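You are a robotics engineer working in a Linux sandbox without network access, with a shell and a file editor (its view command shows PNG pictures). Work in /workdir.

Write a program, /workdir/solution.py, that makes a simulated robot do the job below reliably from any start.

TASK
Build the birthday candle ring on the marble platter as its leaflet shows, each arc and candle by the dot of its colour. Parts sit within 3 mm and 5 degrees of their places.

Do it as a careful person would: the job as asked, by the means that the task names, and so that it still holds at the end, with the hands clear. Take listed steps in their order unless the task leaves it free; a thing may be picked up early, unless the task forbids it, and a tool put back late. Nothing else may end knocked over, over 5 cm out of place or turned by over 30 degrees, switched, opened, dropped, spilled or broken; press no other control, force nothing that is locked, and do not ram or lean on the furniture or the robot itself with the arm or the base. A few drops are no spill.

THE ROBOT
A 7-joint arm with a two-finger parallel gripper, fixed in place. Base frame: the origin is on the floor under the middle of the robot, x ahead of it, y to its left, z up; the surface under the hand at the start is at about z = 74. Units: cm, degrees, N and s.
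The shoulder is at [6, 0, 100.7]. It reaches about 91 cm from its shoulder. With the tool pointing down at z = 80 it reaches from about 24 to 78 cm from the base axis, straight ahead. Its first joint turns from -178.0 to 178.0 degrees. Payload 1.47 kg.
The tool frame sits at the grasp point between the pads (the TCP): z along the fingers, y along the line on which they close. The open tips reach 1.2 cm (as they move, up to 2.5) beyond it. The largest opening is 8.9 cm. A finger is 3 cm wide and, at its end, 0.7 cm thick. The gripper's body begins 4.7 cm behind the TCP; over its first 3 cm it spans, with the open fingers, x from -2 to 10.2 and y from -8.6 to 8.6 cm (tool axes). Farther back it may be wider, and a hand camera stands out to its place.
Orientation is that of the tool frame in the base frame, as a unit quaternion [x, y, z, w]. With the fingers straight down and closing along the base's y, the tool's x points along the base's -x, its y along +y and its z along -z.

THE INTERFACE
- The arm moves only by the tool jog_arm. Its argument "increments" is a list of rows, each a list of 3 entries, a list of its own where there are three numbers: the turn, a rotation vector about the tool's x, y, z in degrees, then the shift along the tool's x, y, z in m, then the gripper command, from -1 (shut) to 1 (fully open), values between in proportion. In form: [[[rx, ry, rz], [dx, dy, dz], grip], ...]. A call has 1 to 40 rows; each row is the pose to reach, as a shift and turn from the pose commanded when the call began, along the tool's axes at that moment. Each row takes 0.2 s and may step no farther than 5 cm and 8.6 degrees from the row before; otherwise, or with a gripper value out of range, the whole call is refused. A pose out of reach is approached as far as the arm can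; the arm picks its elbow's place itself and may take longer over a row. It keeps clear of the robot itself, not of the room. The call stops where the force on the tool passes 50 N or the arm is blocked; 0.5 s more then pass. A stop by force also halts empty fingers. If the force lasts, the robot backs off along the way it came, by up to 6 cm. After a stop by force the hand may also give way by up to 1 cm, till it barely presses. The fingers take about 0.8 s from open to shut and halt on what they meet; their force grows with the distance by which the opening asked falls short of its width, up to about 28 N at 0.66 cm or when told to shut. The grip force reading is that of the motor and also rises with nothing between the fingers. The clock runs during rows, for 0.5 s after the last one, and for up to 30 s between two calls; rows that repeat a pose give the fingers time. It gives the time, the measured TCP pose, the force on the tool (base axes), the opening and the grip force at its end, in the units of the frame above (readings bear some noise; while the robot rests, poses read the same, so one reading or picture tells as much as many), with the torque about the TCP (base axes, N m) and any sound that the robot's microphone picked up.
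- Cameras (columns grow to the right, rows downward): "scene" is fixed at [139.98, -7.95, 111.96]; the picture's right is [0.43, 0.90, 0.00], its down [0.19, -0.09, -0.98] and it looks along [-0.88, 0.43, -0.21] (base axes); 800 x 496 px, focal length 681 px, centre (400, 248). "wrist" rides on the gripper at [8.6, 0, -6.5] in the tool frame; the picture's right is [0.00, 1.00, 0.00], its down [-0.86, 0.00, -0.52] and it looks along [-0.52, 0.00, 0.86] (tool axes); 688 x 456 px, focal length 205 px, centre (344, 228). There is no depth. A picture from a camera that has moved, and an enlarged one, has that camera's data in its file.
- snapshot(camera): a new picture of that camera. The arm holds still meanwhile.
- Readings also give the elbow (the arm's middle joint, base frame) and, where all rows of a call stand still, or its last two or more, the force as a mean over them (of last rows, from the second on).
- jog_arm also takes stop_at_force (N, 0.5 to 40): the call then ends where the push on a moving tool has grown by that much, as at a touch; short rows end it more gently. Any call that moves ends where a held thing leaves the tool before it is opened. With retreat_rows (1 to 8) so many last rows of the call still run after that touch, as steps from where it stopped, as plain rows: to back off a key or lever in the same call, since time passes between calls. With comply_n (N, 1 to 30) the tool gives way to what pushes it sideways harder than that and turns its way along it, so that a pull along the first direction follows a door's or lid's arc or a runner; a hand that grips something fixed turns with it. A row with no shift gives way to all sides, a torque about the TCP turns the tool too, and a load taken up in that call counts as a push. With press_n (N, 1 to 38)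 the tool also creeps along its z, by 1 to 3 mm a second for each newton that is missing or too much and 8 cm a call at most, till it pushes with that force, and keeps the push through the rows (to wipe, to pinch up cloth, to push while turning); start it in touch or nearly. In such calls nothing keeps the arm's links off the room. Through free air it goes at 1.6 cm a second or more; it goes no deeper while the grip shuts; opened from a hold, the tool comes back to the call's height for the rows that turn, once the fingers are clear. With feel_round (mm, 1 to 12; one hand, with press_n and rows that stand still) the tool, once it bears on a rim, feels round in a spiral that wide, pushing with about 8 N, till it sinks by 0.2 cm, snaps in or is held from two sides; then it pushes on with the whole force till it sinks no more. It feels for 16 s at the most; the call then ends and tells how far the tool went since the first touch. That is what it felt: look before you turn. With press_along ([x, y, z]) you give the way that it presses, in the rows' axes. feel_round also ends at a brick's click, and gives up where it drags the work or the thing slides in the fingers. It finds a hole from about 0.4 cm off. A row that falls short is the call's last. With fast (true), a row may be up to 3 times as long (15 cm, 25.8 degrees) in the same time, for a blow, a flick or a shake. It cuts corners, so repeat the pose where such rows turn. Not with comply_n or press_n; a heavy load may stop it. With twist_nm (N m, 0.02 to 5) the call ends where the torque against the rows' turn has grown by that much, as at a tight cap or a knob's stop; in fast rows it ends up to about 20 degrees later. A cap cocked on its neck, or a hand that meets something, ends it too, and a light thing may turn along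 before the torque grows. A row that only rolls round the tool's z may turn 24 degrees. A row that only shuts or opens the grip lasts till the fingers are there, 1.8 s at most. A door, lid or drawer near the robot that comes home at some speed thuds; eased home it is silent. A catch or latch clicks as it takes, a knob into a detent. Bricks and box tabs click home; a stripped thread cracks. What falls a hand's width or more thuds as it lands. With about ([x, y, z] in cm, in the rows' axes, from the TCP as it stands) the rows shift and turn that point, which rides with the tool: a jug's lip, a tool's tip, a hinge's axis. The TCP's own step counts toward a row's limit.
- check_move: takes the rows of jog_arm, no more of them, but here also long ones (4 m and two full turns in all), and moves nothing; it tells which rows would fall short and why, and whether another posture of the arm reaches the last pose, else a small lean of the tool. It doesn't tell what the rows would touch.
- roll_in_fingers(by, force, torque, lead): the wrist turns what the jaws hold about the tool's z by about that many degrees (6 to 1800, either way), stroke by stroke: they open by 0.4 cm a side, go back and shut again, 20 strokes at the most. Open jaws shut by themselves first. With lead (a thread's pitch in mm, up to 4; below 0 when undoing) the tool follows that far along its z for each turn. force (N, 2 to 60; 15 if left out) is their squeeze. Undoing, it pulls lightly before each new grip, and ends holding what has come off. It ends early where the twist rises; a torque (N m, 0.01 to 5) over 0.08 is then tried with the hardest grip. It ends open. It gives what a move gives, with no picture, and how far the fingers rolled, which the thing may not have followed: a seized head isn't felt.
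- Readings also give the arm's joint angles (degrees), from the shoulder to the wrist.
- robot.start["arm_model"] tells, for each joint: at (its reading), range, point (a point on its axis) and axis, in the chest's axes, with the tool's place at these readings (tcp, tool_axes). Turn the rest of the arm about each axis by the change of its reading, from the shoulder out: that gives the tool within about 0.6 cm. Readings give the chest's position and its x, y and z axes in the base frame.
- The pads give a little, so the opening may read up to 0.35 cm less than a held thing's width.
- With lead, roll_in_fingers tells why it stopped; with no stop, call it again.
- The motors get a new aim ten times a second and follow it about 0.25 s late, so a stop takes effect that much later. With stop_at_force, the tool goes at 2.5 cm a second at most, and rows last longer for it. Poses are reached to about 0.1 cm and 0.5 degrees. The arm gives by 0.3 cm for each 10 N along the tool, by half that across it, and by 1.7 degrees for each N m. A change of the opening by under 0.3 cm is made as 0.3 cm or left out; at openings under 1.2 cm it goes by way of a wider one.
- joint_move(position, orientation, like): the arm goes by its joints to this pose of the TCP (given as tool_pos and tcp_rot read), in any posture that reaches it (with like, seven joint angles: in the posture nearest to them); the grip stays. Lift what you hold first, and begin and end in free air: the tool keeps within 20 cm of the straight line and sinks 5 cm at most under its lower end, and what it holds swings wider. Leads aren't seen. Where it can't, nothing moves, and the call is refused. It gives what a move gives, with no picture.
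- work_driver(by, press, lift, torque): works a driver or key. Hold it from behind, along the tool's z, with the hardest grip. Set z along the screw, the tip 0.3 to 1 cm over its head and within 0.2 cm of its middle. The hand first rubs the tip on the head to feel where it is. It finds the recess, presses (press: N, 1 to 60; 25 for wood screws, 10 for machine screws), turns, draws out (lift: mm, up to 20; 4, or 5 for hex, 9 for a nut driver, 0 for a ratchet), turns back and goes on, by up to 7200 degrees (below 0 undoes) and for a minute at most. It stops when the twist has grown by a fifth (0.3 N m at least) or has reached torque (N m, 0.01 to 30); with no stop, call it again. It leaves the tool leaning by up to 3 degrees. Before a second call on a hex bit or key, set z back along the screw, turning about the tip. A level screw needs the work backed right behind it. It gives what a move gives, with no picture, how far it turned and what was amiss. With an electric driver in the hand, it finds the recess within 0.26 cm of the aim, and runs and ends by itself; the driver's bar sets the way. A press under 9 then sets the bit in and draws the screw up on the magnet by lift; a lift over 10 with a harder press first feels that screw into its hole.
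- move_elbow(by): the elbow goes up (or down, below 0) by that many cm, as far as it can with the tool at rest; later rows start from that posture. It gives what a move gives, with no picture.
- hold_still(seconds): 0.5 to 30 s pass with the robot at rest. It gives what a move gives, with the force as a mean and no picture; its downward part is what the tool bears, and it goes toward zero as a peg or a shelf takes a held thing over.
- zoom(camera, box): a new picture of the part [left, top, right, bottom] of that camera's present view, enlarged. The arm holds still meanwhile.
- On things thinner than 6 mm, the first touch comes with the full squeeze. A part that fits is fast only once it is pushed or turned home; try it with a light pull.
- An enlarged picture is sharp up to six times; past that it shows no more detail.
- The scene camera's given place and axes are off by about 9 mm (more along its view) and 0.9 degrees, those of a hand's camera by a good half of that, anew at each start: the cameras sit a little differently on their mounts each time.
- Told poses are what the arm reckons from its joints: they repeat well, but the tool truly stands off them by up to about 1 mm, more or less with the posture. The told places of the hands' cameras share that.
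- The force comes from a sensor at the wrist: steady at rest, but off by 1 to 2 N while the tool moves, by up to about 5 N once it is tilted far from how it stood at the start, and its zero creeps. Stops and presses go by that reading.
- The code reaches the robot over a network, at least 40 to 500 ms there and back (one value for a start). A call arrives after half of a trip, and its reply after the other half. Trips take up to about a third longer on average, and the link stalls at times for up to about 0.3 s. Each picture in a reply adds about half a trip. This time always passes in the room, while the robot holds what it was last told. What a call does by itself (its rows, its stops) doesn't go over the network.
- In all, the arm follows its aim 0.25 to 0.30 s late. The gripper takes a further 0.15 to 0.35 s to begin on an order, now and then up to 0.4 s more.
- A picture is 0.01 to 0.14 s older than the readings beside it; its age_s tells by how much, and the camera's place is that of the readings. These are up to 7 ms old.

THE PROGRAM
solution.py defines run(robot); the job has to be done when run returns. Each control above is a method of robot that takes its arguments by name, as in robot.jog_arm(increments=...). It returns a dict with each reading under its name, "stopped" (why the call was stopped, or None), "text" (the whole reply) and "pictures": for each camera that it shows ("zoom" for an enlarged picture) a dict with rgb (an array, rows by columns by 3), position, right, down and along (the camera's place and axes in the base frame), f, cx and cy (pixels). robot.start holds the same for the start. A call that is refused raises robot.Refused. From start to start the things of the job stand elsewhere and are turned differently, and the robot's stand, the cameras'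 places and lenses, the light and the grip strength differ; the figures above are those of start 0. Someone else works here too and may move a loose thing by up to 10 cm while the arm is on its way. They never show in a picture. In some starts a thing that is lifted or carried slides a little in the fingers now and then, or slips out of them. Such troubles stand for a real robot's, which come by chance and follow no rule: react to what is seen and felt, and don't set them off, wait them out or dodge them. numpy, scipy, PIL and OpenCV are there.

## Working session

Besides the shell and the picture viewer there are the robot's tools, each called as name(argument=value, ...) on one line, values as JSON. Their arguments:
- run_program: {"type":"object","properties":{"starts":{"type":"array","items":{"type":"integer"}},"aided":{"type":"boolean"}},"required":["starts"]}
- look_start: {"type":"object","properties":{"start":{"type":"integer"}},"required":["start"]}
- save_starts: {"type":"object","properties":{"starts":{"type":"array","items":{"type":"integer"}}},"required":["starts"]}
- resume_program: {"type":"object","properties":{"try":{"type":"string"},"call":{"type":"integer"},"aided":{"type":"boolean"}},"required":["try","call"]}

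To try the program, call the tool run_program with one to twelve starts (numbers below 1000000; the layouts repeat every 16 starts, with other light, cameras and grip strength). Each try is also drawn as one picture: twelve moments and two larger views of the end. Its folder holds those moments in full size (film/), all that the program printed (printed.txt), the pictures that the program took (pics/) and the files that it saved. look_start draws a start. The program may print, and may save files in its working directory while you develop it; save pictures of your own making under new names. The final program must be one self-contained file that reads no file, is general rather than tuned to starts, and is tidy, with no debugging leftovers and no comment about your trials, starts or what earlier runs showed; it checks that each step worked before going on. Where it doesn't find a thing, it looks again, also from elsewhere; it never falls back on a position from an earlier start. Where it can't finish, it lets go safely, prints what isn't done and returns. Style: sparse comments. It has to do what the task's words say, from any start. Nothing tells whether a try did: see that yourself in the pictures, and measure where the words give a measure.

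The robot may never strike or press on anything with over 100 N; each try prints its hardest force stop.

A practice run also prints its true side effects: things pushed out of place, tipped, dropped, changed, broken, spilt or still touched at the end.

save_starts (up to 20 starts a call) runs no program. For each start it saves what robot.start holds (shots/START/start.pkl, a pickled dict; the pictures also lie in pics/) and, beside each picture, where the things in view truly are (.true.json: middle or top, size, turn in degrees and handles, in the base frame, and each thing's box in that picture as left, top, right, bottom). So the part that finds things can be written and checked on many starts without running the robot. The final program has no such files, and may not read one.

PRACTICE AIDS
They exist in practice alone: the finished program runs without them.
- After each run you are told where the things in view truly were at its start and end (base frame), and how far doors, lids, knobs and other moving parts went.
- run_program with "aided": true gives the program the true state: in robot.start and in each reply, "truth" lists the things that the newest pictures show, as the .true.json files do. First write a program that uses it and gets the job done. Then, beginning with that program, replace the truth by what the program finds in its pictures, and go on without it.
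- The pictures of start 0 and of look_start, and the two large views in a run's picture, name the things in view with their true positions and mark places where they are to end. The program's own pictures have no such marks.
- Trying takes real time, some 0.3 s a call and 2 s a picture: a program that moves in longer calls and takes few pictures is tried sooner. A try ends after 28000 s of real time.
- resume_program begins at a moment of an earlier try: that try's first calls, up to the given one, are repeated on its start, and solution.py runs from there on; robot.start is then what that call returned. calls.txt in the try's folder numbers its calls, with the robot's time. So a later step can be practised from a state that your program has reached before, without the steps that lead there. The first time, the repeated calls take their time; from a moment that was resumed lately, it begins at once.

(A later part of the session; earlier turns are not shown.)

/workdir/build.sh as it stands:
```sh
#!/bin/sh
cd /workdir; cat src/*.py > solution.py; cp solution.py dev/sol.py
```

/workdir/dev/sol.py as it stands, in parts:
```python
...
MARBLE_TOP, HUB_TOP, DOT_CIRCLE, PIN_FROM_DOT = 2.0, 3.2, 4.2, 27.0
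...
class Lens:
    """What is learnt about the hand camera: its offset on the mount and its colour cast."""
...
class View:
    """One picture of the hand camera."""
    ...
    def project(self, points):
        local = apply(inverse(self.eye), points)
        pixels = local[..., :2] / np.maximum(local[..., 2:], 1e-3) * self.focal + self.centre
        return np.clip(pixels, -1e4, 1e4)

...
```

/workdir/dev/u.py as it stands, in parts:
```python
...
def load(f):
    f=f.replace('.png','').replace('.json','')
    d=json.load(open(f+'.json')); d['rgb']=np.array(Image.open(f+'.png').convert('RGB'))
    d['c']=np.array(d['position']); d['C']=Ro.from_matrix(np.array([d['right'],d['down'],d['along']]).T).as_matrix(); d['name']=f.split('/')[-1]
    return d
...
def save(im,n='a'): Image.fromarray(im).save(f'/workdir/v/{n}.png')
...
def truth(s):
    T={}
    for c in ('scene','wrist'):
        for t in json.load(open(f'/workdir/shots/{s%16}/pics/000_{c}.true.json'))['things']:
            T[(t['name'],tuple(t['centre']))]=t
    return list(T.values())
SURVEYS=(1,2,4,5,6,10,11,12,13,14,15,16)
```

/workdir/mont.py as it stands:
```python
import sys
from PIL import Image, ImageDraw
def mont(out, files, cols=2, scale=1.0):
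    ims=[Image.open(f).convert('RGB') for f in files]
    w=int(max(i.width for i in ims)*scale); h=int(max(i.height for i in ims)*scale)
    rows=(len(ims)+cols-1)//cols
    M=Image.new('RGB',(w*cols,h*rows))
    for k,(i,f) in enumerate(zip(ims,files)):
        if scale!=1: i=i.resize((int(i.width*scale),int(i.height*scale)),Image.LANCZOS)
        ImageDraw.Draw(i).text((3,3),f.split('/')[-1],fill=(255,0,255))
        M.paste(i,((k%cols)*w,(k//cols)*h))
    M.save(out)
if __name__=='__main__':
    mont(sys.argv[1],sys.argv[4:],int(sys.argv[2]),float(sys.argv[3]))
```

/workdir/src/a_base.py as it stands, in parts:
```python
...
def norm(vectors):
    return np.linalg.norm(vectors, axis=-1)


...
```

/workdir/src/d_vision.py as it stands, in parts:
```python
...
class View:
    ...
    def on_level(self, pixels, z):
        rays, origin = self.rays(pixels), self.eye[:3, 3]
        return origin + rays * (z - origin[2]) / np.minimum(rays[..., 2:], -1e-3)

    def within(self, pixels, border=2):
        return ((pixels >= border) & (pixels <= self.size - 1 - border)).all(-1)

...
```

```bash
cd /workdir && cat src/c_shapes.py && cat src/d_vision.py
```

```text
# ---------------------------------------------------------------- shapes

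def flat_distance(outline, holes=()):
    """Signed distance to a polygon with round holes, as a function of two coordinate arrays."""
    outline = np.asarray(outline, float)
    low, high = outline.min(0) - 3, outline.max(0) + 3
    cell = (high - low).max() / 900
    inside = np.zeros(((high - low) / cell).astype(int)[::-1] + 2, np.uint8)
    cv2.fillPoly(inside, [np.round((outline - low) / cell).astype(np.int32)], 1)
    for centre, radius in holes:
        cv2.circle(inside, np.round((centre[:2] - low) / cell).astype(int).tolist(), round(radius / cell), 0, -1)
    table = cell * (cv2.distanceTransform(1 - inside, cv2.DIST_L2, 5) - cv2.distanceTransform(inside, cv2.DIST_L2, 5))

    def distance(a, b):
        near_a, near_b = np.clip(a, low[0], high[0]), np.clip(b, low[1], high[1])
        rows, columns = ((near_b - low[1]) / cell + 0.5).astype(int), ((near_a - low[0]) / cell + 0.5).astype(int)
        return table[rows, columns] + np.maximum(abs(a - near_a), abs(b - near_b))
    return distance


def loft_edges(rings, first_cap=-Z):
    """Edges of a stack of rings, as rows of: start, end, and the normals of the two faces that meet there."""
    rings = np.asarray(rings)
    onward = np.roll(rings, -1, 1)
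    faces = unit(np.cross((onward - rings)[:-1] + (onward - rings)[1:], rings[1:] - rings[:-1]))
    cap = np.broadcast_to(first_cap, rings[:1].shape)
    around = np.stack([rings, onward, np.concatenate([cap, faces]), np.concatenate([faces, -cap])], 2)
    upward = np.stack([rings[:-1], rings[1:], np.roll(faces, 1, 1), faces], 2)
    return np.concatenate([around.reshape(-1, 4, 3), upward.reshape(-1, 4, 3)])


def circles(profile, centre=(0, 0, 0)):
    return [polar(np.arange(0, 360, 7.5), radius, z) + centre for radius, z in profile]


class Shape:
    """A solid: points along its edges, for matching it to pictures, and its signed distance."""

    def __init__(self, edges, distance, bare=None):
        self.distance = distance
        lengths = norm(edges[:, 1] - edges[:, 0])
        counts = np.ceil(lengths / 0.25).astype(int)
        share = np.concatenate([(np.arange(n) + 0.5) / n for n in counts])[:, None]
        start, end, self.face_a, self.face_b = np.repeat(edges, counts, 0).transpose(1, 0, 2)
        self.points = start + share * (end - start)
        self.tangents = unit(end - start)
        self.lengths = np.repeat(lengths / counts, counts)
        self.sharp = (self.face_a * self.face_b).sum(1) < 0.78
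        self.bare = bare(self.points) if bare else np.zeros(len(self.points), bool)
        self.middle = (self.points.min(0) + self.points.max(0)) / 2
        self.radius = norm(self.points - self.middle).max()
        self.skin = self.points[np.unique(np.round(self.points / 0.45), axis=0, return_index=True)[1]]


def turned_shape(profile, bare=None):
    flat = flat_distance(profile + [(-radius, z) for radius, z in profile[::-1]])
    return Shape(loft_edges(circles(profile)), lambda p: flat(np.hypot(p[..., 0], p[..., 1]), p[..., 2]), bare)


def slab_shape(outline, height, chamfer, holes=()):
    outline = np.array([(point[0], point[1], 0) for point in outline], float)
    normals = np.cross(unit(np.roll(outline, -1, 0) - outline), Z)
    before = np.roll(normals, 1, 0)
    inset = outline - chamfer * (normals + before) / (1 + (normals * before).sum(1))[:, None]
    edges = [loft_edges([inset, outline + chamfer * Z, outline + (height - chamfer) * Z, inset + height * Z])]
    for centre, r in holes:
        bore = [(r + 0.12, height), (r, height - 0.12), (r, 0.12), (r + 0.12, 0)]
        edges.append(loft_edges(circles(bore, centre), Z))
    flat = flat_distance(outline[:, :2], holes)

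    def distance(p):
        side, level = flat(p[..., 0], p[..., 1]), abs(p[..., 2] - height / 2) - height / 2
        return np.where((side > 0) & (level > 0), np.hypot(side, level), np.maximum(side, level))
    return Shape(np.concatenate(edges), distance)


def board_shape(length, width, height):
    return slab_shape(np.array([(-1, -1), (1, -1), (1, 1), (-1, 1)]) * (length / 2, width / 2), height, 0.08)


RING_INNER, RING_MIDDLE, RING_OUTER = 5.6, 7.7, 9.8
MARBLE_TOP, HUB_TOP, DOT_CIRCLE, PIN_FROM_DOT = 2.0, 3.2, 4.2, 27.0
LEAFLET_LEAN, LEAFLET_WIDTH, LEAFLET_HEIGHT = 35.0, 42.0, 32.0

ARC = slab_shape(
    [*polar(np.linspace(0.15, 89.85, 25), RING_OUTER), (0.03, 8.2), (-1.3, 8.6), (-1.3, 6.8), (0.03, 7.2),
     *polar(np.linspace(89.7, 0.3, 19), RING_INNER), (7.14, 0.03), (6.73, 1.35), (8.67, 1.35), (8.26, 0.03)],
    2.0, 0.08, [(polar(45, RING_MIDDLE), 0.82), (polar(45 + PIN_FROM_DOT, RING_MIDDLE), 0.34)])
CUP = turned_shape([(0.69, 0), (0.79, 0.1), (0.79, 1.3), (1.15, 1.3), (1.6, 1.62), (1.55, 1.7), (1.1, 1.5),
                    (0.8, 1.5), (0.8, 2.7), (0.68, 2.7), (0.57, 2.59), (0.57, 0.4)])
STEM = turned_shape([(0.48, 0), (0.58, 0.1), (0.58, 1.1), (1.05, 1.1), (1.4, 1.9), (1.3, 3.0), (0.9, 5.0),
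                     (0.4, 5.0), (0.4, 5.8), (0.3, 5.9)], bare=lambda p: np.hypot(p[:, 0], p[:, 1]) < 0.6)
HAT = turned_shape([(2.35, 0), (2.5, 0.3), (2.45, 1.1), (2.0, 1.75), (1.1, 2.25), (0.2, 2.4)])
CANDLE = turned_shape([(0.44, 0), (0.53, 0.1), (0.53, 2.3), (0.6, 3.0), (0.6, 8.8), (0.18, 10.0)])
WICK = turned_shape([(0.1, 10.0), (0.1, 10.8)])
MARBLE = turned_shape([(10.8, 0), (10.8, 1.8), (10.55, MARBLE_TOP)])
HUB = turned_shape([(5.5, MARBLE_TOP), (5.5, 3.08), (5.38, HUB_TOP), (0.71, HUB_TOP), (0.61, 3.1), (0.61, 2.05)])
PIN = turned_shape([(0.3, 0), (0.3, 1.3), (0.2, 1.4)])
DOT = turned_shape([(0.85, 0), (0.85, 0.02)])
RACK = board_shape(10.4, 25.0, 2.0)
LEAFLET = board_shape(LEAFLET_HEIGHT, LEAFLET_WIDTH + 3, 2.0)

PAINTS = COLOURS + ("wood", "cream")
SHAPES = {"arc": ARC, "cup": CUP, "stem": STEM, "hat": HAT, "candle": CANDLE, "wick": WICK, "marble": MARBLE,
          "hub": HUB, "pin": PIN, "dot": DOT, "rack": RACK, "leaflet": LEAFLET}


class Thing:
    def __init__(self, kind, paint, pose):
        self.kind, self.paint, self.pose = kind, paint, pose
        self.shape = SHAPES[kind]

    def at(self, pose):
        return Thing(self.kind, self.paint, pose)

    @property
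    def middle(self):
        return apply(self.pose, self.shape.middle)

    @property
    def skin(self):
        return apply(self.pose, self.shape.skin)

    @property
    def tilt(self):
        return angle_between(self.pose[:3, 2], Z)

    def distance(self, points):
        return self.shape.distance(apply(inverse(self.pose), points))


def hand_boxes(gap):
    """The hand as boxes (low and high corner) in the tool frame; the first four are the fingers."""
    tip, y = tip_reach(gap), gap / 2
    one_side = [((-1.52, y, tip - 4.0), (1.52, y + 0.7, tip)),
                ((-1.0, y + 0.3, tip - 4.0), (1.0, y + 1.25, tip - 0.75)),
                ((-1.4, y + 0.3, tip - 5.1), (1.4, y + 2.1, tip - 3.7)),
                ((-1.4, 0.6 * y, -4.7), (1.4, y + 3.4, tip - 4.5)),
                ((-0.8, y + 2.0, tip - 9.5), (0.8, 0.8 * y + 5.2, tip - 5.4 - 0.2 * y))]
    boxes = [np.sort(np.array(box) * (1, side, 1), 0) for box in one_side for side in (1, -1)]
    return np.array(boxes + [((-2.5, -5.2, -8.0), (2.5, 5.2, -4.7)),
                             ((-3.7, -5.2, -15.5), (3.7, 5.2, -8.0)),
                             ((-5.9, -2.0, -12.2), (-3.7, 2.0, -8.0)),
                             ((3.7, -0.6, -12.8), (7.5, 0.6, -9.0)),
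                             ((7.5, -1.4, -10.0), (11.0, 1.4, -6.4)),
                             ((-4.8, -4.8, -27.0), (4.8, 4.8, -15.5))])


@functools.lru_cache(maxsize=64)
def hand_skin(gap):
    """Points on the hand, and the extra room that each of them is to be given."""
    points, extra = [], []
    for index, (low, high) in enumerate(hand_boxes(gap)):
        spacing, room = (0.4, 0.0) if index < 4 else (0.8, 0.35) if index < 11 else (1.4, 0.7)
        grid = lattice(*[np.linspace(a, b, int((b - a) / spacing) + 2) for a, b in zip(low, high)])
        grid = grid[(np.isclose(grid, low) | np.isclose(grid, high)).any(1)]
        points.append(grid)
        extra.append(np.full(len(grid), room))
    return np.concatenate(points), np.concatenate(extra)


# ---------------------------------------------------------------- pictures

MOUNT = frame((8.544, -0.047, -6.516), turn(Y * -31.12) @ turn(Z * 90))
RAY_STEPS = 0.1 * 1.17 ** np.arange(30)


def ramp(value, zero, one):
    return np.clip((value - zero) / (one - zero), 0, 1)


class Lens:
    """What is learnt about the hand camera: its offset on the mount and its colour cast."""

    def __init__(self):
        self.offset = np.eye(4)
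        self.white = None


class View:
    """One picture of the hand camera."""

    def __init__(self, picture, lens, gap):
        axes = Rotation.from_matrix(np.array([picture["right"], picture["down"], picture["along"]]).T)
        self.told = frame(picture["position"], axes.as_matrix())
        self.tool = self.told @ inverse(MOUNT)
        self.lens, self.gap, self.rgb = lens, gap, np.asarray(picture["rgb"], np.uint8)
        self.focal, self.centre = picture["f"], np.array([picture["cx"], picture["cy"]]) - 0.5
        self.size = np.array(self.rgb.shape[1::-1])

    @property
    def eye(self):
        return self.told @ self.lens.offset

    def balanced(self):
        white = self.lens.white
        if white is None:
            pixels = self.rgb[::4, ::4].reshape(-1, 3).astype(float)
            paleness = 3 * pixels.min(1) - 2 * pixels.max(1) - 255 * (pixels.max(1) > 250)
            white = np.median(pixels[paleness >= np.percentile(paleness, 75)], 0) + 1e-3
        return cv2.GaussianBlur(self.rgb.astype(np.float32), (0, 0), 0.7) * np.float32(white.mean() / white / 170)

    def contrast(self):
        return cv2.transform(self.balanced, np.array([[0.3, 0.4, 0.3], [1.2, -1.2, 0], [0.9, 0.9, -1.8]]))

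    def paints(self):
        """For each of PAINTS, how much each pixel looks like it. Brass counts as yellow."""
        hue, saturation, value = cv2.split(cv2.cvtColor(self.balanced, cv2.COLOR_RGB2HSV))
        hue = (hue + 60) % 360 - 60
        vivid = ramp(saturation, 0.25, 0.4) * ramp(value * saturation, 0.04, 0.09)
        warm = vivid * ramp(hue, 13, 19) * ramp(hue, 72, 62)
        golden = ramp(hue + 50 * np.maximum(saturation - 0.62, 0), 31.5, 35.5)
        cream = (ramp(saturation, 0.05, 0.09) * ramp(saturation, 0.38, 0.3) * ramp(value, 0.25, 0.35)
                 * ramp(hue, 12, 22) * ramp(hue, 75, 60))
        green = ramp(saturation, 0.16, 0.28) * ramp(value * saturation, 0.025, 0.05) * ramp(abs(hue - 130), 35, 25)
        return np.stack([warm * golden, vivid * ramp(abs(hue), 17, 11), vivid * ramp(abs(hue - 229), 12, 9), green,
                         warm * (1 - golden), cv2.morphologyEx(cream, cv2.MORPH_OPEN, np.ones((3, 3)))])

    def project(self, points):
        local = apply(inverse(self.eye), points)
        pixels = local[..., :2] / np.maximum(local[..., 2:], 1e-3) * self.focal + self.centre
        return np.clip(pixels, -1e4, 1e4)

    def rays(self, pixels):
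        flat = (np.asarray(pixels, float) - self.centre) / self.focal
        return unit(np.concatenate([flat, np.ones_like(flat[..., :1])], -1) @ self.eye[:3, :3].T)

    def on_level(self, pixels, z):
        rays, origin = self.rays(pixels), self.eye[:3, 3]
        return origin + rays * (z - origin[2]) / np.minimum(rays[..., 2:], -1e-3)

    def within(self, pixels, border=2):
        return ((pixels >= border) & (pixels <= self.size - 1 - border)).all(-1)

    def cells(self, pixels):
        index = np.clip(pixels + 0.5, 0, self.size - 1).astype(int)
        return index[..., 1], index[..., 0]

    def paint_at(self, paint, pixels):
        return self.paints[(paint, *self.cells(pixels))]

    def behind_hand(self, points, margin=0.06):
        to_tool = inverse(self.tool)
        origin = apply(to_tool, self.eye[:3, 3])
        rays = (apply(to_tool, points) - origin)[:, None, None] + 1e-9
        boxes = hand_boxes(self.gap)[:11] + np.array([-margin, margin])[:, None]
        crossings = (boxes - origin) / rays
        enter, leave = crossings.min(2).max(2), crossings.max(2).min(2)
        return ((enter < leave) & (enter > 0) & (enter < 1)).any(1)

    def open_pixels(self):
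        width, height = self.size
        grid = lattice(np.arange(4, height, 8), np.arange(4, width, 8))[:, ::-1]
        hidden = self.behind_hand(self.eye[:3, 3] + 50 * self.rays(grid), 0.2)
        coarse = hidden.reshape(-1, len(range(4, width, 8))).astype(np.uint8)
        return cv2.resize(coarse, (int(width), int(height)), interpolation=cv2.INTER_NEAREST) == 0

    def sees(self, points, things):
        """Which points lie in the picture with neither the hand nor one of the things before them."""
        seen = self.within(self.project(points)) & ~self.behind_hand(points)
        back = unit(self.eye[:3, 3] - points)
        for thing in things:
            offset, radius = thing.middle - points, thing.shape.radius
            along = (offset * back).sum(1)
            near = np.flatnonzero(seen & (norm(offset - np.maximum(along, 0)[:, None] * back) < radius))
            if not len(near):
                continue
            start, way = apply(inverse(thing.pose), points[near]), back[near] @ thing.pose[:3, :3]
            travel = np.maximum(along[near] - radius, 0.15)
            for _ in range(14):
                distance = thing.shape.distance(start + way * travel[:, None])
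                seen[near[distance < 0]] = False
                travel += np.maximum(distance, 0) + 0.12
        return seen


# ---------------------------------------------------------------- matching shapes to pictures

def outline(thing, view, count):
    """Points on the edges that the thing shows: place, outward direction, paint, and whether on its rim."""
    shape = thing.shape
    back = unit(apply(inverse(thing.pose), view.eye[:3, 3]) - shape.points)
    front_a, front_b = (shape.face_a * back).sum(1) > 0, (shape.face_b * back).sum(1) > 0
    grazed = front_a != front_b
    weight = shape.lengths * norm(np.cross(shape.tangents, back))
    total = np.cumsum(weight * (grazed + 0.4 * (front_a & front_b & shape.sharp)))
    index = np.unique(np.searchsorted(total, (np.arange(count) + 0.5) / count * total[-1]))
    points, back = shape.points[index], back[index]
    outward = unit(np.cross(shape.tangents[index], back))
    outward *= np.sign((outward * (shape.face_a + shape.face_b)[index]).sum(1) + 1e-9)[:, None]
    ray = back[:, None] * RAY_STEPS[RAY_STEPS < 2 * shape.radius, None]
    shown = shape.distance((points + 0.04 * outward)[:, None] + ray).min(1) > 0
    rim = grazed[index] & (shape.distance((points + 0.08 * outward)[:, None] - ray).min(1) > 0)
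    paint = np.where(shape.bare[index], PAINTS.index("wood"), PAINTS.index(thing.paint))
    return apply(thing.pose, points[shown]), outward[shown] @ thing.pose[:3, :3].T, paint[shown], rim[shown]


def rim_scores(thing, shifts, views, others, band):
    """For each shift of the thing, how well its paint lies just inside its rim and not just outside."""
    total, weight = np.zeros(len(shifts)), 0.3
    for view in views:
        points, outward, paint, rim = outline(thing, view, 110)
        seen = rim & view.sees(points, others)
        if seen.sum() < 5:
            continue
        moved = points[seen] + shifts[:, None]
        inner, outer = (view.paint_at(paint[seen], view.project(moved + s * outward[seen])) for s in (-band, band))
        total += (inner - 0.8 * outer).sum(1) / rim.sum()
        weight += seen.sum() / rim.sum()
    return total / weight


Edges = collections.namedtuple("Edges", "points outward offset weight pixel rim painted")


def find_edges(thing, view, others, reach):
    """Looks across each edge of the thing's outline for the edge in the picture."""
    count = int(np.clip(110 * thing.shape.radius, 60, 260))
    points, outward, paint, rim = outline(thing, view, count)
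    seen = view.sees(points, others)
    if seen.sum() < 4:
        return None
    points, outward, paint, rim = points[seen], outward[seen], paint[seen], rim[seen]
    pixels = view.project(points)
    across = (view.project(points + 0.01 * outward) - pixels) / 0.01
    pixel, across = 1 / norm(across), unit(across)
    span = np.maximum(reach / pixel, 2.0)
    stride = max(0.5, np.median(span) / 25)
    half = max(1, round(1 / stride))
    steps = spread(np.median(span) * 1.3 + 4 * half * stride, stride)
    line = pixels[:, None] + across[:, None] * steps[:, None]
    aside = (across[:, ::-1] * (1, -1) * np.clip(0.03 / pixel, 0.5, 2.0)[:, None])[:, None]
    colour = sum(cv2.remap(view.contrast, (line + side * aside).astype(np.float32), None, cv2.INTER_LINEAR,
                           borderMode=cv2.BORDER_REPLICATE) for side in (-1, 0, 1)) / 3
    change = norm(ndimage.gaussian_filter1d(colour, 0.8 * half, axis=1, order=1, mode="nearest")) * 3 * half
    own = ndimage.uniform_filter1d(view.paint_at(paint[:, None], line), 2 * half - 1, axis=1)
    inner, outer = np.roll(own, 2 * half, 1), np.roll(own, -2 * half, 1)
    before, after = np.roll(change, 1, 1), np.roll(change, -1, 1)
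    merit = change / (change + 0.12) * np.where(rim[:, None], 0.1 + inner * (1.1 - 0.8 * outer), 0.4)
    merit *= (change >= before) & (change > after) & (change > 0.035) & (abs(steps) <= 1.3 * span[:, None])
    merit[:, :2 * half] = merit[:, -2 * half:] = 0
    best = np.arange(len(points)), (merit * np.exp(-0.5 * (steps / span[:, None]) ** 2)).argmax(1)
    fine = 0.5 * (before - after)[best] / np.minimum((before + after - 2 * change)[best], -1e-6)
    offset = (steps[best[1]] + stride * np.clip(fine, -0.5, 0.5)) * pixel
    weight = merit[best] * (rim | (span * pixel < 0.16))
    return Edges(points, outward, offset, weight, pixel, rim, inner[best])


def gather_edges(things, views, others, reach):
    found = [find_edges(thing, view, [other for other in others if other is not thing], reach)
             for view in views for thing in things]
    found = [edges for edges in found if edges]
    return Edges(*map(np.concatenate, zip(*found))) if found else None


def agreement(edges):
    """The share of a rim that the pictures confirm."""
    if edges is None:
        return 0.0
    close = np.exp(-0.5 * (edges.offset / np.maximum(0.05, 1.1 * edges.pixel)) ** 2)
    return float((close * ramp(edges.weight, 0.02, 0.16))[edges.rim].sum() / (edges.rim.sum() + 2))


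def fit(things, views, others, freedom, reach=0.5, about=None):
    """Moves the things, as one body, onto their edges in the views and returns the agreement.

    freedom: the spread allowed in three shifts and three turns, in the frame `about`."""
    about = frame(things[0].middle) if about is None else about
    stiffness = np.diag(1 / np.square(np.concatenate([freedom[:3], np.radians(freedom[3:])])))
    starts, change = [inverse(about) @ thing.pose for thing in things], np.zeros(6)
    for span in [r for r in (1.2, 0.8, 0.8, 0.5, 0.5, 0.3, 0.2, 0.12, 0.08, 0.07) if r <= reach]:
        edges = gather_edges(things, views, others, span)
        if edges is None:
            return 0.0
        outward = edges.outward @ about[:3, :3]
        slopes = np.hstack([outward, np.cross(apply(inverse(about), edges.points) - change[:3], outward)])
        trust = edges.weight / np.hypot(0.05, 1.5 * edges.pixel) ** 2
        step = np.zeros(6)
        for softness in (1.0, 0.6, 0.35, 0.25):
            misfit = (edges.offset - slopes @ step) / np.maximum(softness * span, 0.7 * edges.pixel)
            weighted = slopes.T * trust / (1 + misfit ** 2) ** 2
            step = np.linalg.solve(weighted @ slopes + stiffness, weighted @ edges.offset - stiffness @ change)
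        change += step
        for thing, start in zip(things, starts):
            thing.pose = about @ frame(change[:3], turn(np.degrees(change[3:]))) @ start
    return agreement(gather_edges(things, views, others, 0.1))


def find_dots(view, z):
    """The middles of the hub's four dots, in the order of COLOURS, or None."""
    blobs = []
    for paint in range(4):
        mask = ((view.paints[paint] > 0.5) & view.open_pixels).astype(np.uint8)
        blobs.append([])
        for contour in cv2.findContours(mask, cv2.RETR_LIST, cv2.CHAIN_APPROX_NONE)[0]:
            if len(contour) < 10 or not view.within(contour).all():
                continue
            m = cv2.moments(view.on_level(contour[:, 0], z)[:, :2].astype(np.float32))
            if 0.9 < m["m00"] < 3.6 and m["nu20"] + m["nu02"] < 0.175:
                blobs[-1].append((m["m10"] / m["m00"], m["m01"] / m["m00"], z))
    square = DOT_CIRCLE * np.array([2 ** 0.5] * 4 + [2, 2])
    best, least = None, 0.06
    for dots in map(np.array, itertools.product(*blobs)):
        ratios = np.sort([norm(a - b) for a, b in itertools.combinations(dots, 2)]) / square
        error = np.ptp(ratios) / 2 + abs(ratios.mean() - 1) / 3
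        between = view.project((dots + dots.mean(0)) / 2)
        if error < least and view.paint_at(PAINTS.index("wood"), between).mean() > 0.4:
            best, least = dots, error
    return best


def calibrate(lens, sightings):
    """Solves for the camera's offset and the hub's pose from (view, dot pixels) pairs.

    Returns the pose of the hub's top, each dot's angle on it and each view's remaining error."""
    view, pixels = sightings[0]
    dots = view.on_level(pixels, NOMINAL_TABLE + HUB_TOP)
    angles = np.array([bearing(dot - dots.mean(0)) for dot in dots])
    quarters = np.round(wrap(angles - angles[0]) / 90) * 90

    def misses(values):
        lens.offset = frame(values[:3], turn(values[3:6]))
        places = values[6:9] + polar(values[9] + quarters, DOT_CIRCLE, 0.02)
        return np.array([(v.project(places) - seen) / v.focal * norm(v.eye[:3, 3] - values[6:9])
                         for v, seen in sightings])

    def costs(values):
        return np.concatenate([misses(values).ravel() / 0.02, values[:6] / 0.7, [(values[8] - dots[0, 2]) / 0.5]])

    values = least_squares(costs, np.concatenate([np.zeros(6), dots.mean(0), angles[:1]]), loss="soft_l1").x
    return frame(values[6:9], turn(Z * values[9])), quarters, norm(misses(values)).mean(1)
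```

```bash
cd /workdir && cat dev/u.py dev/t1.py && tail -80 solution.py
```

```text
import numpy as np, json, glob, cv2
from PIL import Image
from scipy.spatial.transform import Rotation as Ro
from scipy.optimize import least_squares
from scipy import ndimage as ndi
np.set_printoptions(precision=3,suppress=True,linewidth=160)
def load(f):
    f=f.replace('.png','').replace('.json','')
    d=json.load(open(f+'.json')); d['rgb']=np.array(Image.open(f+'.png').convert('RGB'))
    d['c']=np.array(d['position']); d['C']=Ro.from_matrix(np.array([d['right'],d['down'],d['along']]).T).as_matrix(); d['name']=f.split('/')[-1]
    return d
def cam(d,m):
    return d['c']+d['C']@m[:3], d['C']@Ro.from_rotvec(m[3:6]).as_matrix()
def proj(d,m,P):
    c,C=cam(d,m); q=(np.atleast_2d(P)-c)@C
    return q[:,:2]/q[:,2:]*d['f']+[d['cx']-.5,d['cy']-.5]
def back(d,m,uv,z):
    c,C=cam(d,m); uv=np.atleast_2d(uv); r=np.c_[(uv-[d['cx']-.5,d['cy']-.5])/d['f'],np.ones(len(uv))]@C.T
    return c+r*((z-c[2])/r[:,2])[:,None]
def ortho(d,m,o,ex,ey,w,h,s):
    X,Y=np.meshgrid(np.arange(-w*s,w*s)/s,-np.arange(-h*s,h*s)/s)
    P=np.array(o)+X[...,None]*np.array(ex)+Y[...,None]*np.array(ey)
    uv=proj(d,m,P.reshape(-1,3)).reshape(X.shape+(2,)).astype(np.float32)
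    return cv2.remap(d['rgb'],uv[...,0],uv[...,1],cv2.INTER_CUBIC)
def grid(im,w,h,s,step=1,x0=0,y0=0):
    im=im.copy(); o=im.copy()
    for x in np.arange(np.ceil((x0-w)/step)*step,x0+w,step):
        u=int(round((x-x0+w)*s)); cv2.line(im,(u,0),(u,im.shape[0]),(0,255,255),1); cv2.putText(o,f'{x:g}',(u+2,12),0,.4,(0,0,255)); cv2.putText(im,f'{x:g}',(u+2,12),0,.4,(0,0,255))
    for y in np.arange(np.ceil((y0-h)/step)*step,y0+h,step):
        v=int(round((h-(y-y0))*s)); cv2.line(im,(0,v),(im.shape[1],v),(0,255,255),1); cv2.putText(o,f'{y:g}',(2,v-2),0,.4,(0,0,255)); cv2.putText(im,f'{y:g}',(2,v-2),0,.4,(0,0,255))
    return cv2.addWeighted(im,.35,o,.65,0)
def save(im,n='a'): Image.fromarray(im).save(f'/workdir/v/{n}.png')
def rz(a): return Ro.from_euler('z',a,degrees=True).as_matrix()
def truth(s):
    T={}
    for c in ('scene','wrist'):
        for t in json.load(open(f'/workdir/shots/{s%16}/pics/000_{c}.true.json'))['things']:
            T[(t['name'],tuple(t['centre']))]=t
    return list(T.values())
SURVEYS=(1,2,4,5,6,10,11,12,13,14,15,16)
from u import load,glob,truth,SURVEYS,np
from sol import *
import pickle,time
out={}
for s in SURVEYS:
    t0=time.time()
    lens=Lens(); W=sorted(glob.glob(f'../runs/005_start{s}/pics/*wrist.png'))
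    v=View(load(W[1]),lens,8.88); d0=find_dots(v,77.2)
    S=[]
    for f in sorted(glob.glob(f'../runs/005_start{s}/pics/*zoom.png')):
        v=View(load(f),lens,8.88); d=find_dots(v,77.2)
        if d is not None: S.append((v,v.project(d)))
    hub,q,e=calibrate(lens,S)
    t=[t for t in truth(s) if 'platter' in t['name']][0]
    V=[View(load(f),lens,8.88) for f in W[2:]]
    ring=hub[:3,3]+polar(np.arange(0,360,4),13,-3.2)
    px=np.vstack([v.rgb[v.cells(v.project(ring))][v.sees(ring,[])] for v in V]); lens.white=np.median(px[px.max(1)<245],0)
    print(s,None if d0 is None else d0.mean(0)[:2]-t['centre'][:2],len(S),hub[:3,3]-t['centre']-[0,0,1.5],round(wrap(bearing(hub[:3,0])-135-t['yaw']),1),q,e,lens.offset[:3,3],round(time.time()-t0,1))
    out[s]=(lens.offset,lens.white,hub,q)
pickle.dump(out,open('cals.pkl','wb'))
        self.aim = self.pose

    def _read(self, reply):
        self.reply = reply
        self.pose = frame(reply["tool_pos"], Rotation.from_quat(reply["tcp_rot"]).as_matrix())
        self.gap = reply["finger_gap"]
        self.force = np.array(reply.get("mean force", reply["contact_force"]))

    def _rows(self, poses):
        grip = float(np.clip(2 * self.opening / FULL_GAP - 1, -1, 1))
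        steps = [inverse(self.aim) @ pose for pose in poses]
        return [[turn_vector(s).tolist(), (s[:3, 3] / 100).tolist(), grip] for s in steps]

    def follow(self, poses, **options):
        """Goes through the poses and tells whether it got to the last one."""
        for first in range(0, len(poses), 40):
            batch = poses[first:first + 40]
            self._read(self.robot.jog_arm(increments=self._rows(batch), **options))
            miss = inverse(batch[-1]) @ self.pose
            if self.reply["stopped"] or norm(miss[:3, 3]) > 0.8 or norm(turn_vector(miss)) > 3:
                self.aim = self.pose
                return False
            # Rows count from the commanded pose, which is not told: readings in free air keep it true.
            moved_freely = norm(self.force) < 2 and norm(batch[-1][:3, 3] - self.aim[:3, 3]) > 1
            self.aim = blend(batch[-1], self.pose, 0.4 if moved_freely else 0.0)
        return True

    def line(self, pose, step=2.0, **options):
        return self.follow(straight(self.aim, pose, step), **options)

    def grip(self, opening):
        self.opening = opening
        self.follow([self.aim] * 3)

    def can_follow(self, poses):
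        picks = np.unique(np.linspace(0, len(poses) - 1, 40).round().astype(int))
        try:
            reply = self.robot.check_move(increments=self._rows([poses[i] for i in picks]))
        except self.robot.Refused:
            return False
        return not str(reply.get("would fall short", "")).startswith("row")

    def square_up(self):
        """Brings a drifted elbow back over the line from the shoulder to the hand."""
        joints = self.reply["joint angles"]
        if abs(joints[2]) < 25 and abs(joints[4]) < 45:
            return
        like = [azimuth(self.pose[:3, 3]), 0, 0, 110, 0, 70, -tilt_and_twist(self.pose)[1]]
        try:
            self._read(self.robot.joint_move(position=self.reply["tool_pos"], orientation=self.reply["tcp_rot"],
                                             like=[float(angle) for angle in like]))
        except self.robot.Refused:
            return
        self.aim = self.pose


MOUNT = frame((8.544, -0.047, -6.516), turn(Y * -31.12) @ turn(Z * 90))
def run(robot):
    arm=Arm(robot)
    P=np.array([t for t in robot.start['truth'] if 'platter' in t['name']][0]['centre']); P[2]=77.2
    def go(eye,h,lean):
        R=pointing_down(h,lean); T=frame(eye-R@MOUNT[:3,3],R); path=sweep(arm.aim,T)
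        ok=arm.follow(path)
        if not ok: print('FAIL',arm.reply['text'])
        log.write(f"{ok} {np.round(arm.pose[:3,3]-T[:3,3],2)} {np.round(T[:3,3],1)} {arm.reply['joint angles']}\n")
    def zoom(P,rad):
        q=apply(inverse(arm.pose@MOUNT),P); u,v=205.2*q[:2]/q[2]+[344,228]; h=205.2*rad/q[2]*norm(q)/q[2]
        robot.zoom(camera='wrist',box=[int(x) for x in (max(0,u-h),max(0,v-h),min(688,u+h),min(456,v+h))])
    log=open('log.txt','w')
    az=azimuth(arm.pose[:3,3]); S=SHOULDER*[1,1,0]
    log.write(robot.check_move(increments=[[[0,0,0],[0,0,-.02],1]])['text']+'\n')
    arm.line(shifted(arm.aim,Z*max(0,104-arm.aim[2,3])))
    go(S+polar(az,50,112),az,0); arm.square_up(); log.write(str(arm.reply['joint angles'])+'\n')
    go(S+polar(az,46,114),az,28); robot.snapshot(camera='wrist')
    az=azimuth(P)
    for h,b,up,lean in ((0,0,24,25),(100,8,21,0),(0,18,17,-22),(-100,8,21,0)):
        go(P+polar(az+h,b,up),az+h,lean); zoom(P,9)
    for da,r,h,lean in ((-25,58,-90,20),(0,58,-90,20),(25,58,-90,20),(33,42,0,25),(0,42,0,25),(-33,42,0,25),(-30,60,0,20),(0,60,0,20),(30,60,0,20)):
        go(S+polar(az+da,r,108 if r>50 else 104),az+da+h,lean); robot.snapshot(camera='wrist')
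    log.close()
```

```bash
cd /workdir && cp solution.py dev/survey_script.py && files=""; for s in 1 2 4 5 6 13; do files="$files $(ls runs/005_start$s/pics/*wrist.png | sed -n 2p)"; done; python3 mont.py v/a.png 3 0.9 $files
```

```text
(no output)
```

View /workdir/v/a.png

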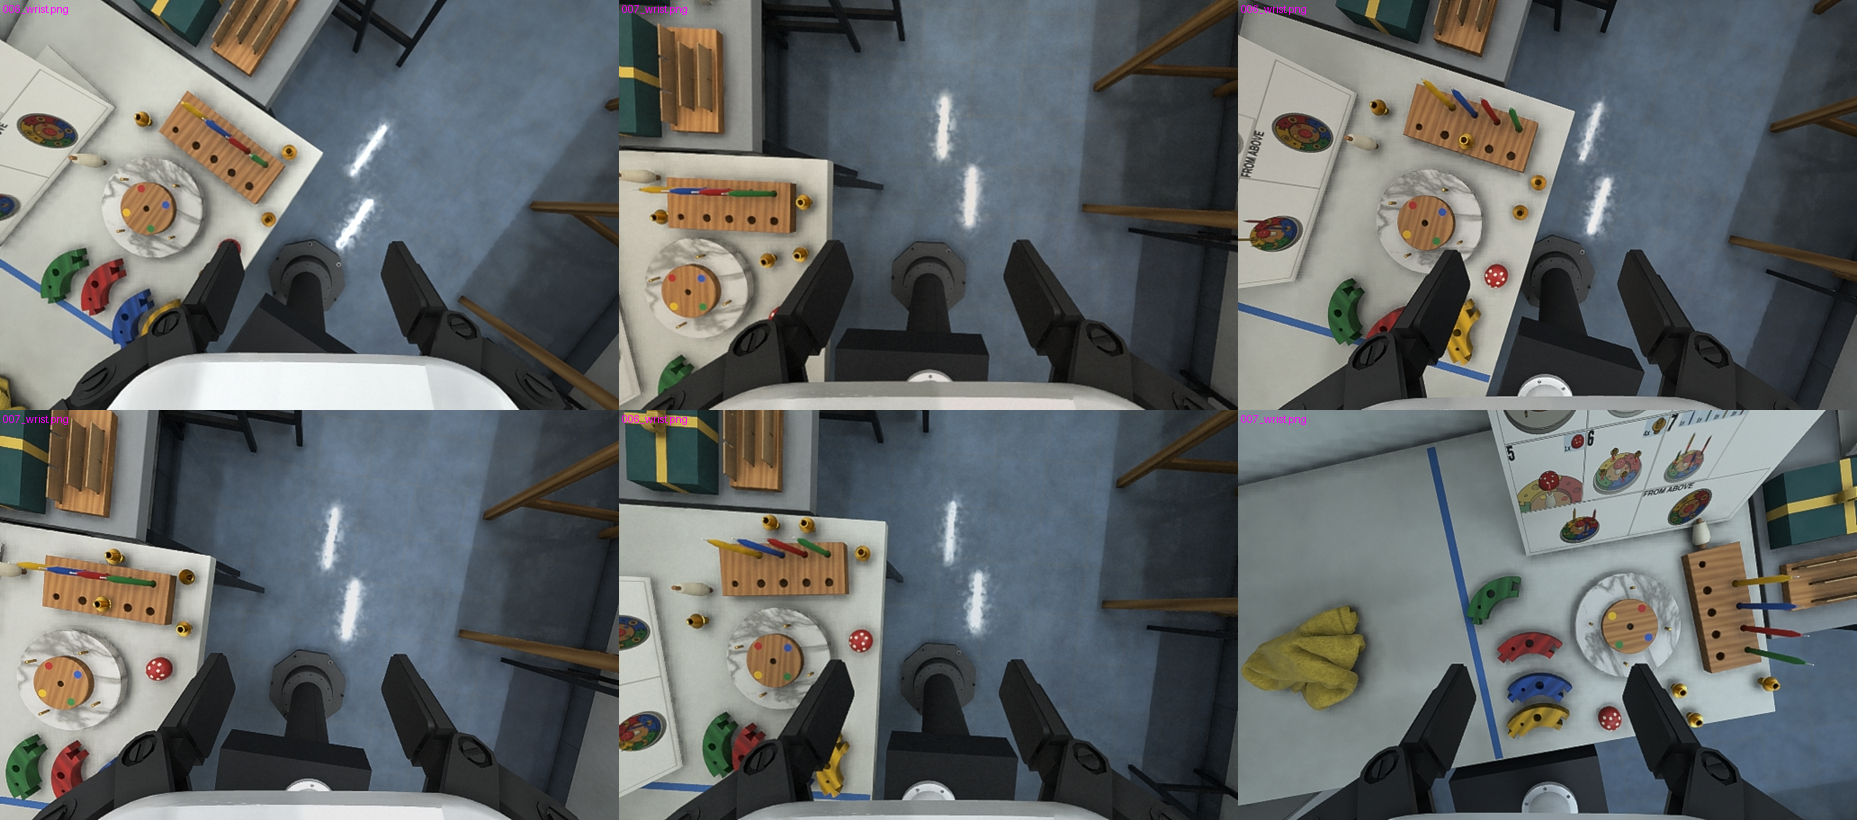

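```bash
cd /workdir/dev && cat > t2.py <<'E'
from u import load,glob,truth,SURVEYS,np,save
from sol import *
T=[]
for s in SURVEYS:
    lens=Lens(); W=sorted(glob.glob(f'../runs/005_start{s}/pics/*wrist.png'))
    v=View(load(W[1]),lens,8.88)
    t=[t for t in truth(s) if 'platter' in t['name']][0]
    c=np.array(t['centre']); c[2]=77.2
    u=v.project(c).astype(int)
    sl=np.s_[max(0,u[1]-36):u[1]+36,max(0,u[0]-36):u[0]+36]
    col=np.array([[255,255,0],[255,0,0],[0,0,255],[0,255,0],[120,70,30],[200,200,200]])
    im=np.einsum('khw,kc->hwc',v.paints,col).clip(0,255).astype(np.uint8)
    T.append(cv2.resize(np.vstack([v.rgb[sl],im[sl]]),(216,432),interpolation=cv2.INTER_NEAREST))
save(np.vstack([np.hstack(T[:6]),np.hstack(T[6:])]))
E
python3 t2.py
```

```text
(no output)
```

View /workdir/v/a.png

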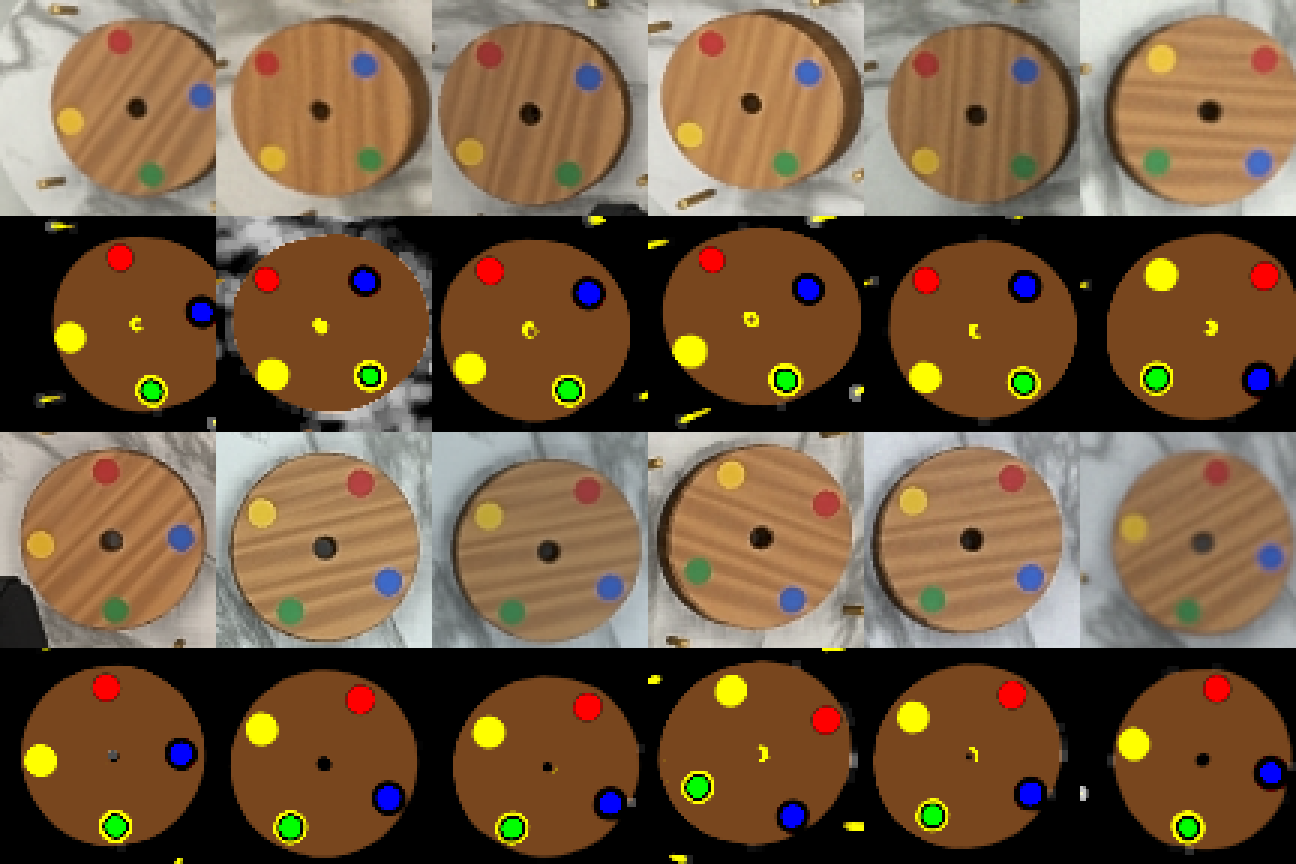

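```bash
cd /workdir && python3 - <<'E'
p='src/d_vision.py'; s=open(p).read()
old=s[s.index("            if len(contour) < 10 or not view"):s.index("    square = DOT_CIRCLE")]
new='''            if len(contour) < 7 or not view.within(contour).all():
                continue
            rim = view.on_level(contour[:, 0], z)
            m, pixel = cv2.moments(rim[:, :2].astype(np.float32)), norm(np.diff(rim, axis=0)).mean()
            if max(0.15, 0.7 - 2.5 * pixel) < np.sqrt(m["m00"] / np.pi) < 1.1 and m["nu20"] + m["nu02"] < 0.18:
                blobs[-1].append((m["m10"] / m["m00"], m["m01"] / m["m00"], z))
'''
open(p,'w').write(s.replace(old,new))
E
./build.sh; cd dev; python3 t1.py; cat ../runs/004_start3/calls.txt | head -70 | cut -c1-110
```

```text
1 [ 0.938 -1.18 ] 4 [ 0.08  -0.032  0.016] 0.0 [  0. -90. 180.  90.] [0.021 0.007 0.023 0.009] [-0.017 -0.    -0.563] 0.3
2 [-0.169  0.501] 4 [-0.084 -0.004  0.006] -0.9 [   0.  -90. -180.   90.] [0.021 0.006 0.017 0.005] [0.19  0.338 0.568] 0.3
4 [0.713 0.541] 4 [ 0.01  -0.041  0.005] 0.3 [   0.  -90. -180.   90.] [0.01  0.004 0.011 0.004] [ 0.186 -0.249  0.372] 0.3
5 [0.26  0.687] 4 [0.001 0.009 0.109] -0.2 [  0. -90. 180.  90.] [0.009 0.003 0.01  0.005] [0.146 0.006 0.287] 0.3
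6 [0.077 0.304] 4 [-0.06   0.013 -0.072] -0.0 [   0.  -90. -180.   90.] [0.012 0.005 0.015 0.006] [ 0.257 -0.346  0.221] 0.3
10 [1.088 0.012] 4 [-0.083  0.023 -0.035] -0.1 [  0. -90. 180.  90.] [0.023 0.005 0.021 0.008] [-0.441 -0.065  1.266] 0.3
11 [ 0.134 -0.007] 4 [-0.061 -0.06   0.016] -0.2 [  0. -90. 180.  90.] [0.035 0.004 0.041 0.006] [ 0.046 -0.015  0.344] 0.3
12 [-0.223 -0.193] 4 [-0.015 -0.015  0.02 ] -1.1 [   0.  -90. -180.   90.] [0.008 0.011 0.008 0.006] [0.347 0.037 0.772] 0.4
13 [-0.543 -0.391] 4 [-0.022  0.066  0.005] -0.3 [   0.  -90. -180.   90.] [0.013 0.004 0.011 0.005] [ 0.025 -0.441  0.274] 0.3
14 [0.156 0.349] 4 [-0.069 -0.038 -0.045] 0.6 [  0. -90. 180.  90.] [0.029 0.005 0.033 0.004] [-0.11   0.058  0.26 ] 0.3
15 [-0.061  0.19 ] 4 [ 0.031 -0.045 -0.014] 0.5 [   0.  -90. -180.   90.] [0.009 0.005 0.014 0.004] [-0.195  0.054 -0.232] 0.3
16 [ 0.594 -0.384] 4 [ 0.02   0.015 -0.016] -0.5 [  0. -90. 180.  90.] [0.007 0.01  0.008 0.009] [-0.182 -0.27  -0.651] 0.3
1 3.3 s jog_arm
2 5.5 s jog_arm
3 8.8 s jog_arm
4 10.6 s jog_arm
5 14.7 s jog_arm
6 16.2 s jog_arm
7 17.4 s jog_arm
8 20.7 s jog_arm
9 24.1 s jog_arm
10 25.9 s jog_arm
11 29.4 s jog_arm
12 30.9 s jog_arm
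13 32.3 s jog_arm
14 34.0 s jog_arm
15 35.2 s jog_arm
16 36.3 s jog_arm
17 38.7 s jog_arm
18 40.2 s jog_arm
19 40.5 s snapshot
20 43.1 s jog_arm
21 46.2 s jog_arm
22 47.4 s jog_arm
23 49.1 s jog_arm
24 52.1 s jog_arm
25 54.0 s jog_arm
26 54.2 s snapshot
27 54.5 s zoom
28 54.8 s zoom
29 56.1 s jog_arm
30 61.2 s jog_arm
31 62.8 s jog_arm
32 63.0 s zoom
33 65.4 s jog_arm
34 67.0 s jog_arm
35 68.1 s jog_arm
36 71.1 s jog_arm
37 74.0 s jog_arm
38 75.6 s jog_arm
39 75.8 s snapshot
40 78.4 s jog_arm
41 80.6 s jog_arm
42 82.7 s jog_arm
43 84.5 s jog_arm
44 87.7 s jog_arm
45 89.6 s jog_arm
46 89.8 s snapshot
47 90.1 s zoom
48 90.4 s zoom
49 91.7 s jog_arm
50 96.9 s jog_arm
51 98.4 s jog_arm
52 98.6 s zoom
53 100.7 s jog_arm
54 102.2 s jog_arm
55 103.4 s jog_arm
56 104.9 s jog_arm
57 108.6 s jog_arm
58 110.2 s jog_arm
59 110.4 s snapshot
60 113.0 s jog_arm
61 115.4 s jog_arm
62 117.5 s jog_arm
63 119.3 s jog_arm
64 123.7 s jog_arm
65 125.6 s jog_arm
66 125.8 s snapshot
67 126.1 s zoom
68 126.4 s zoom
69 127.7 s jog_arm
70 132.8 s jog_arm
```

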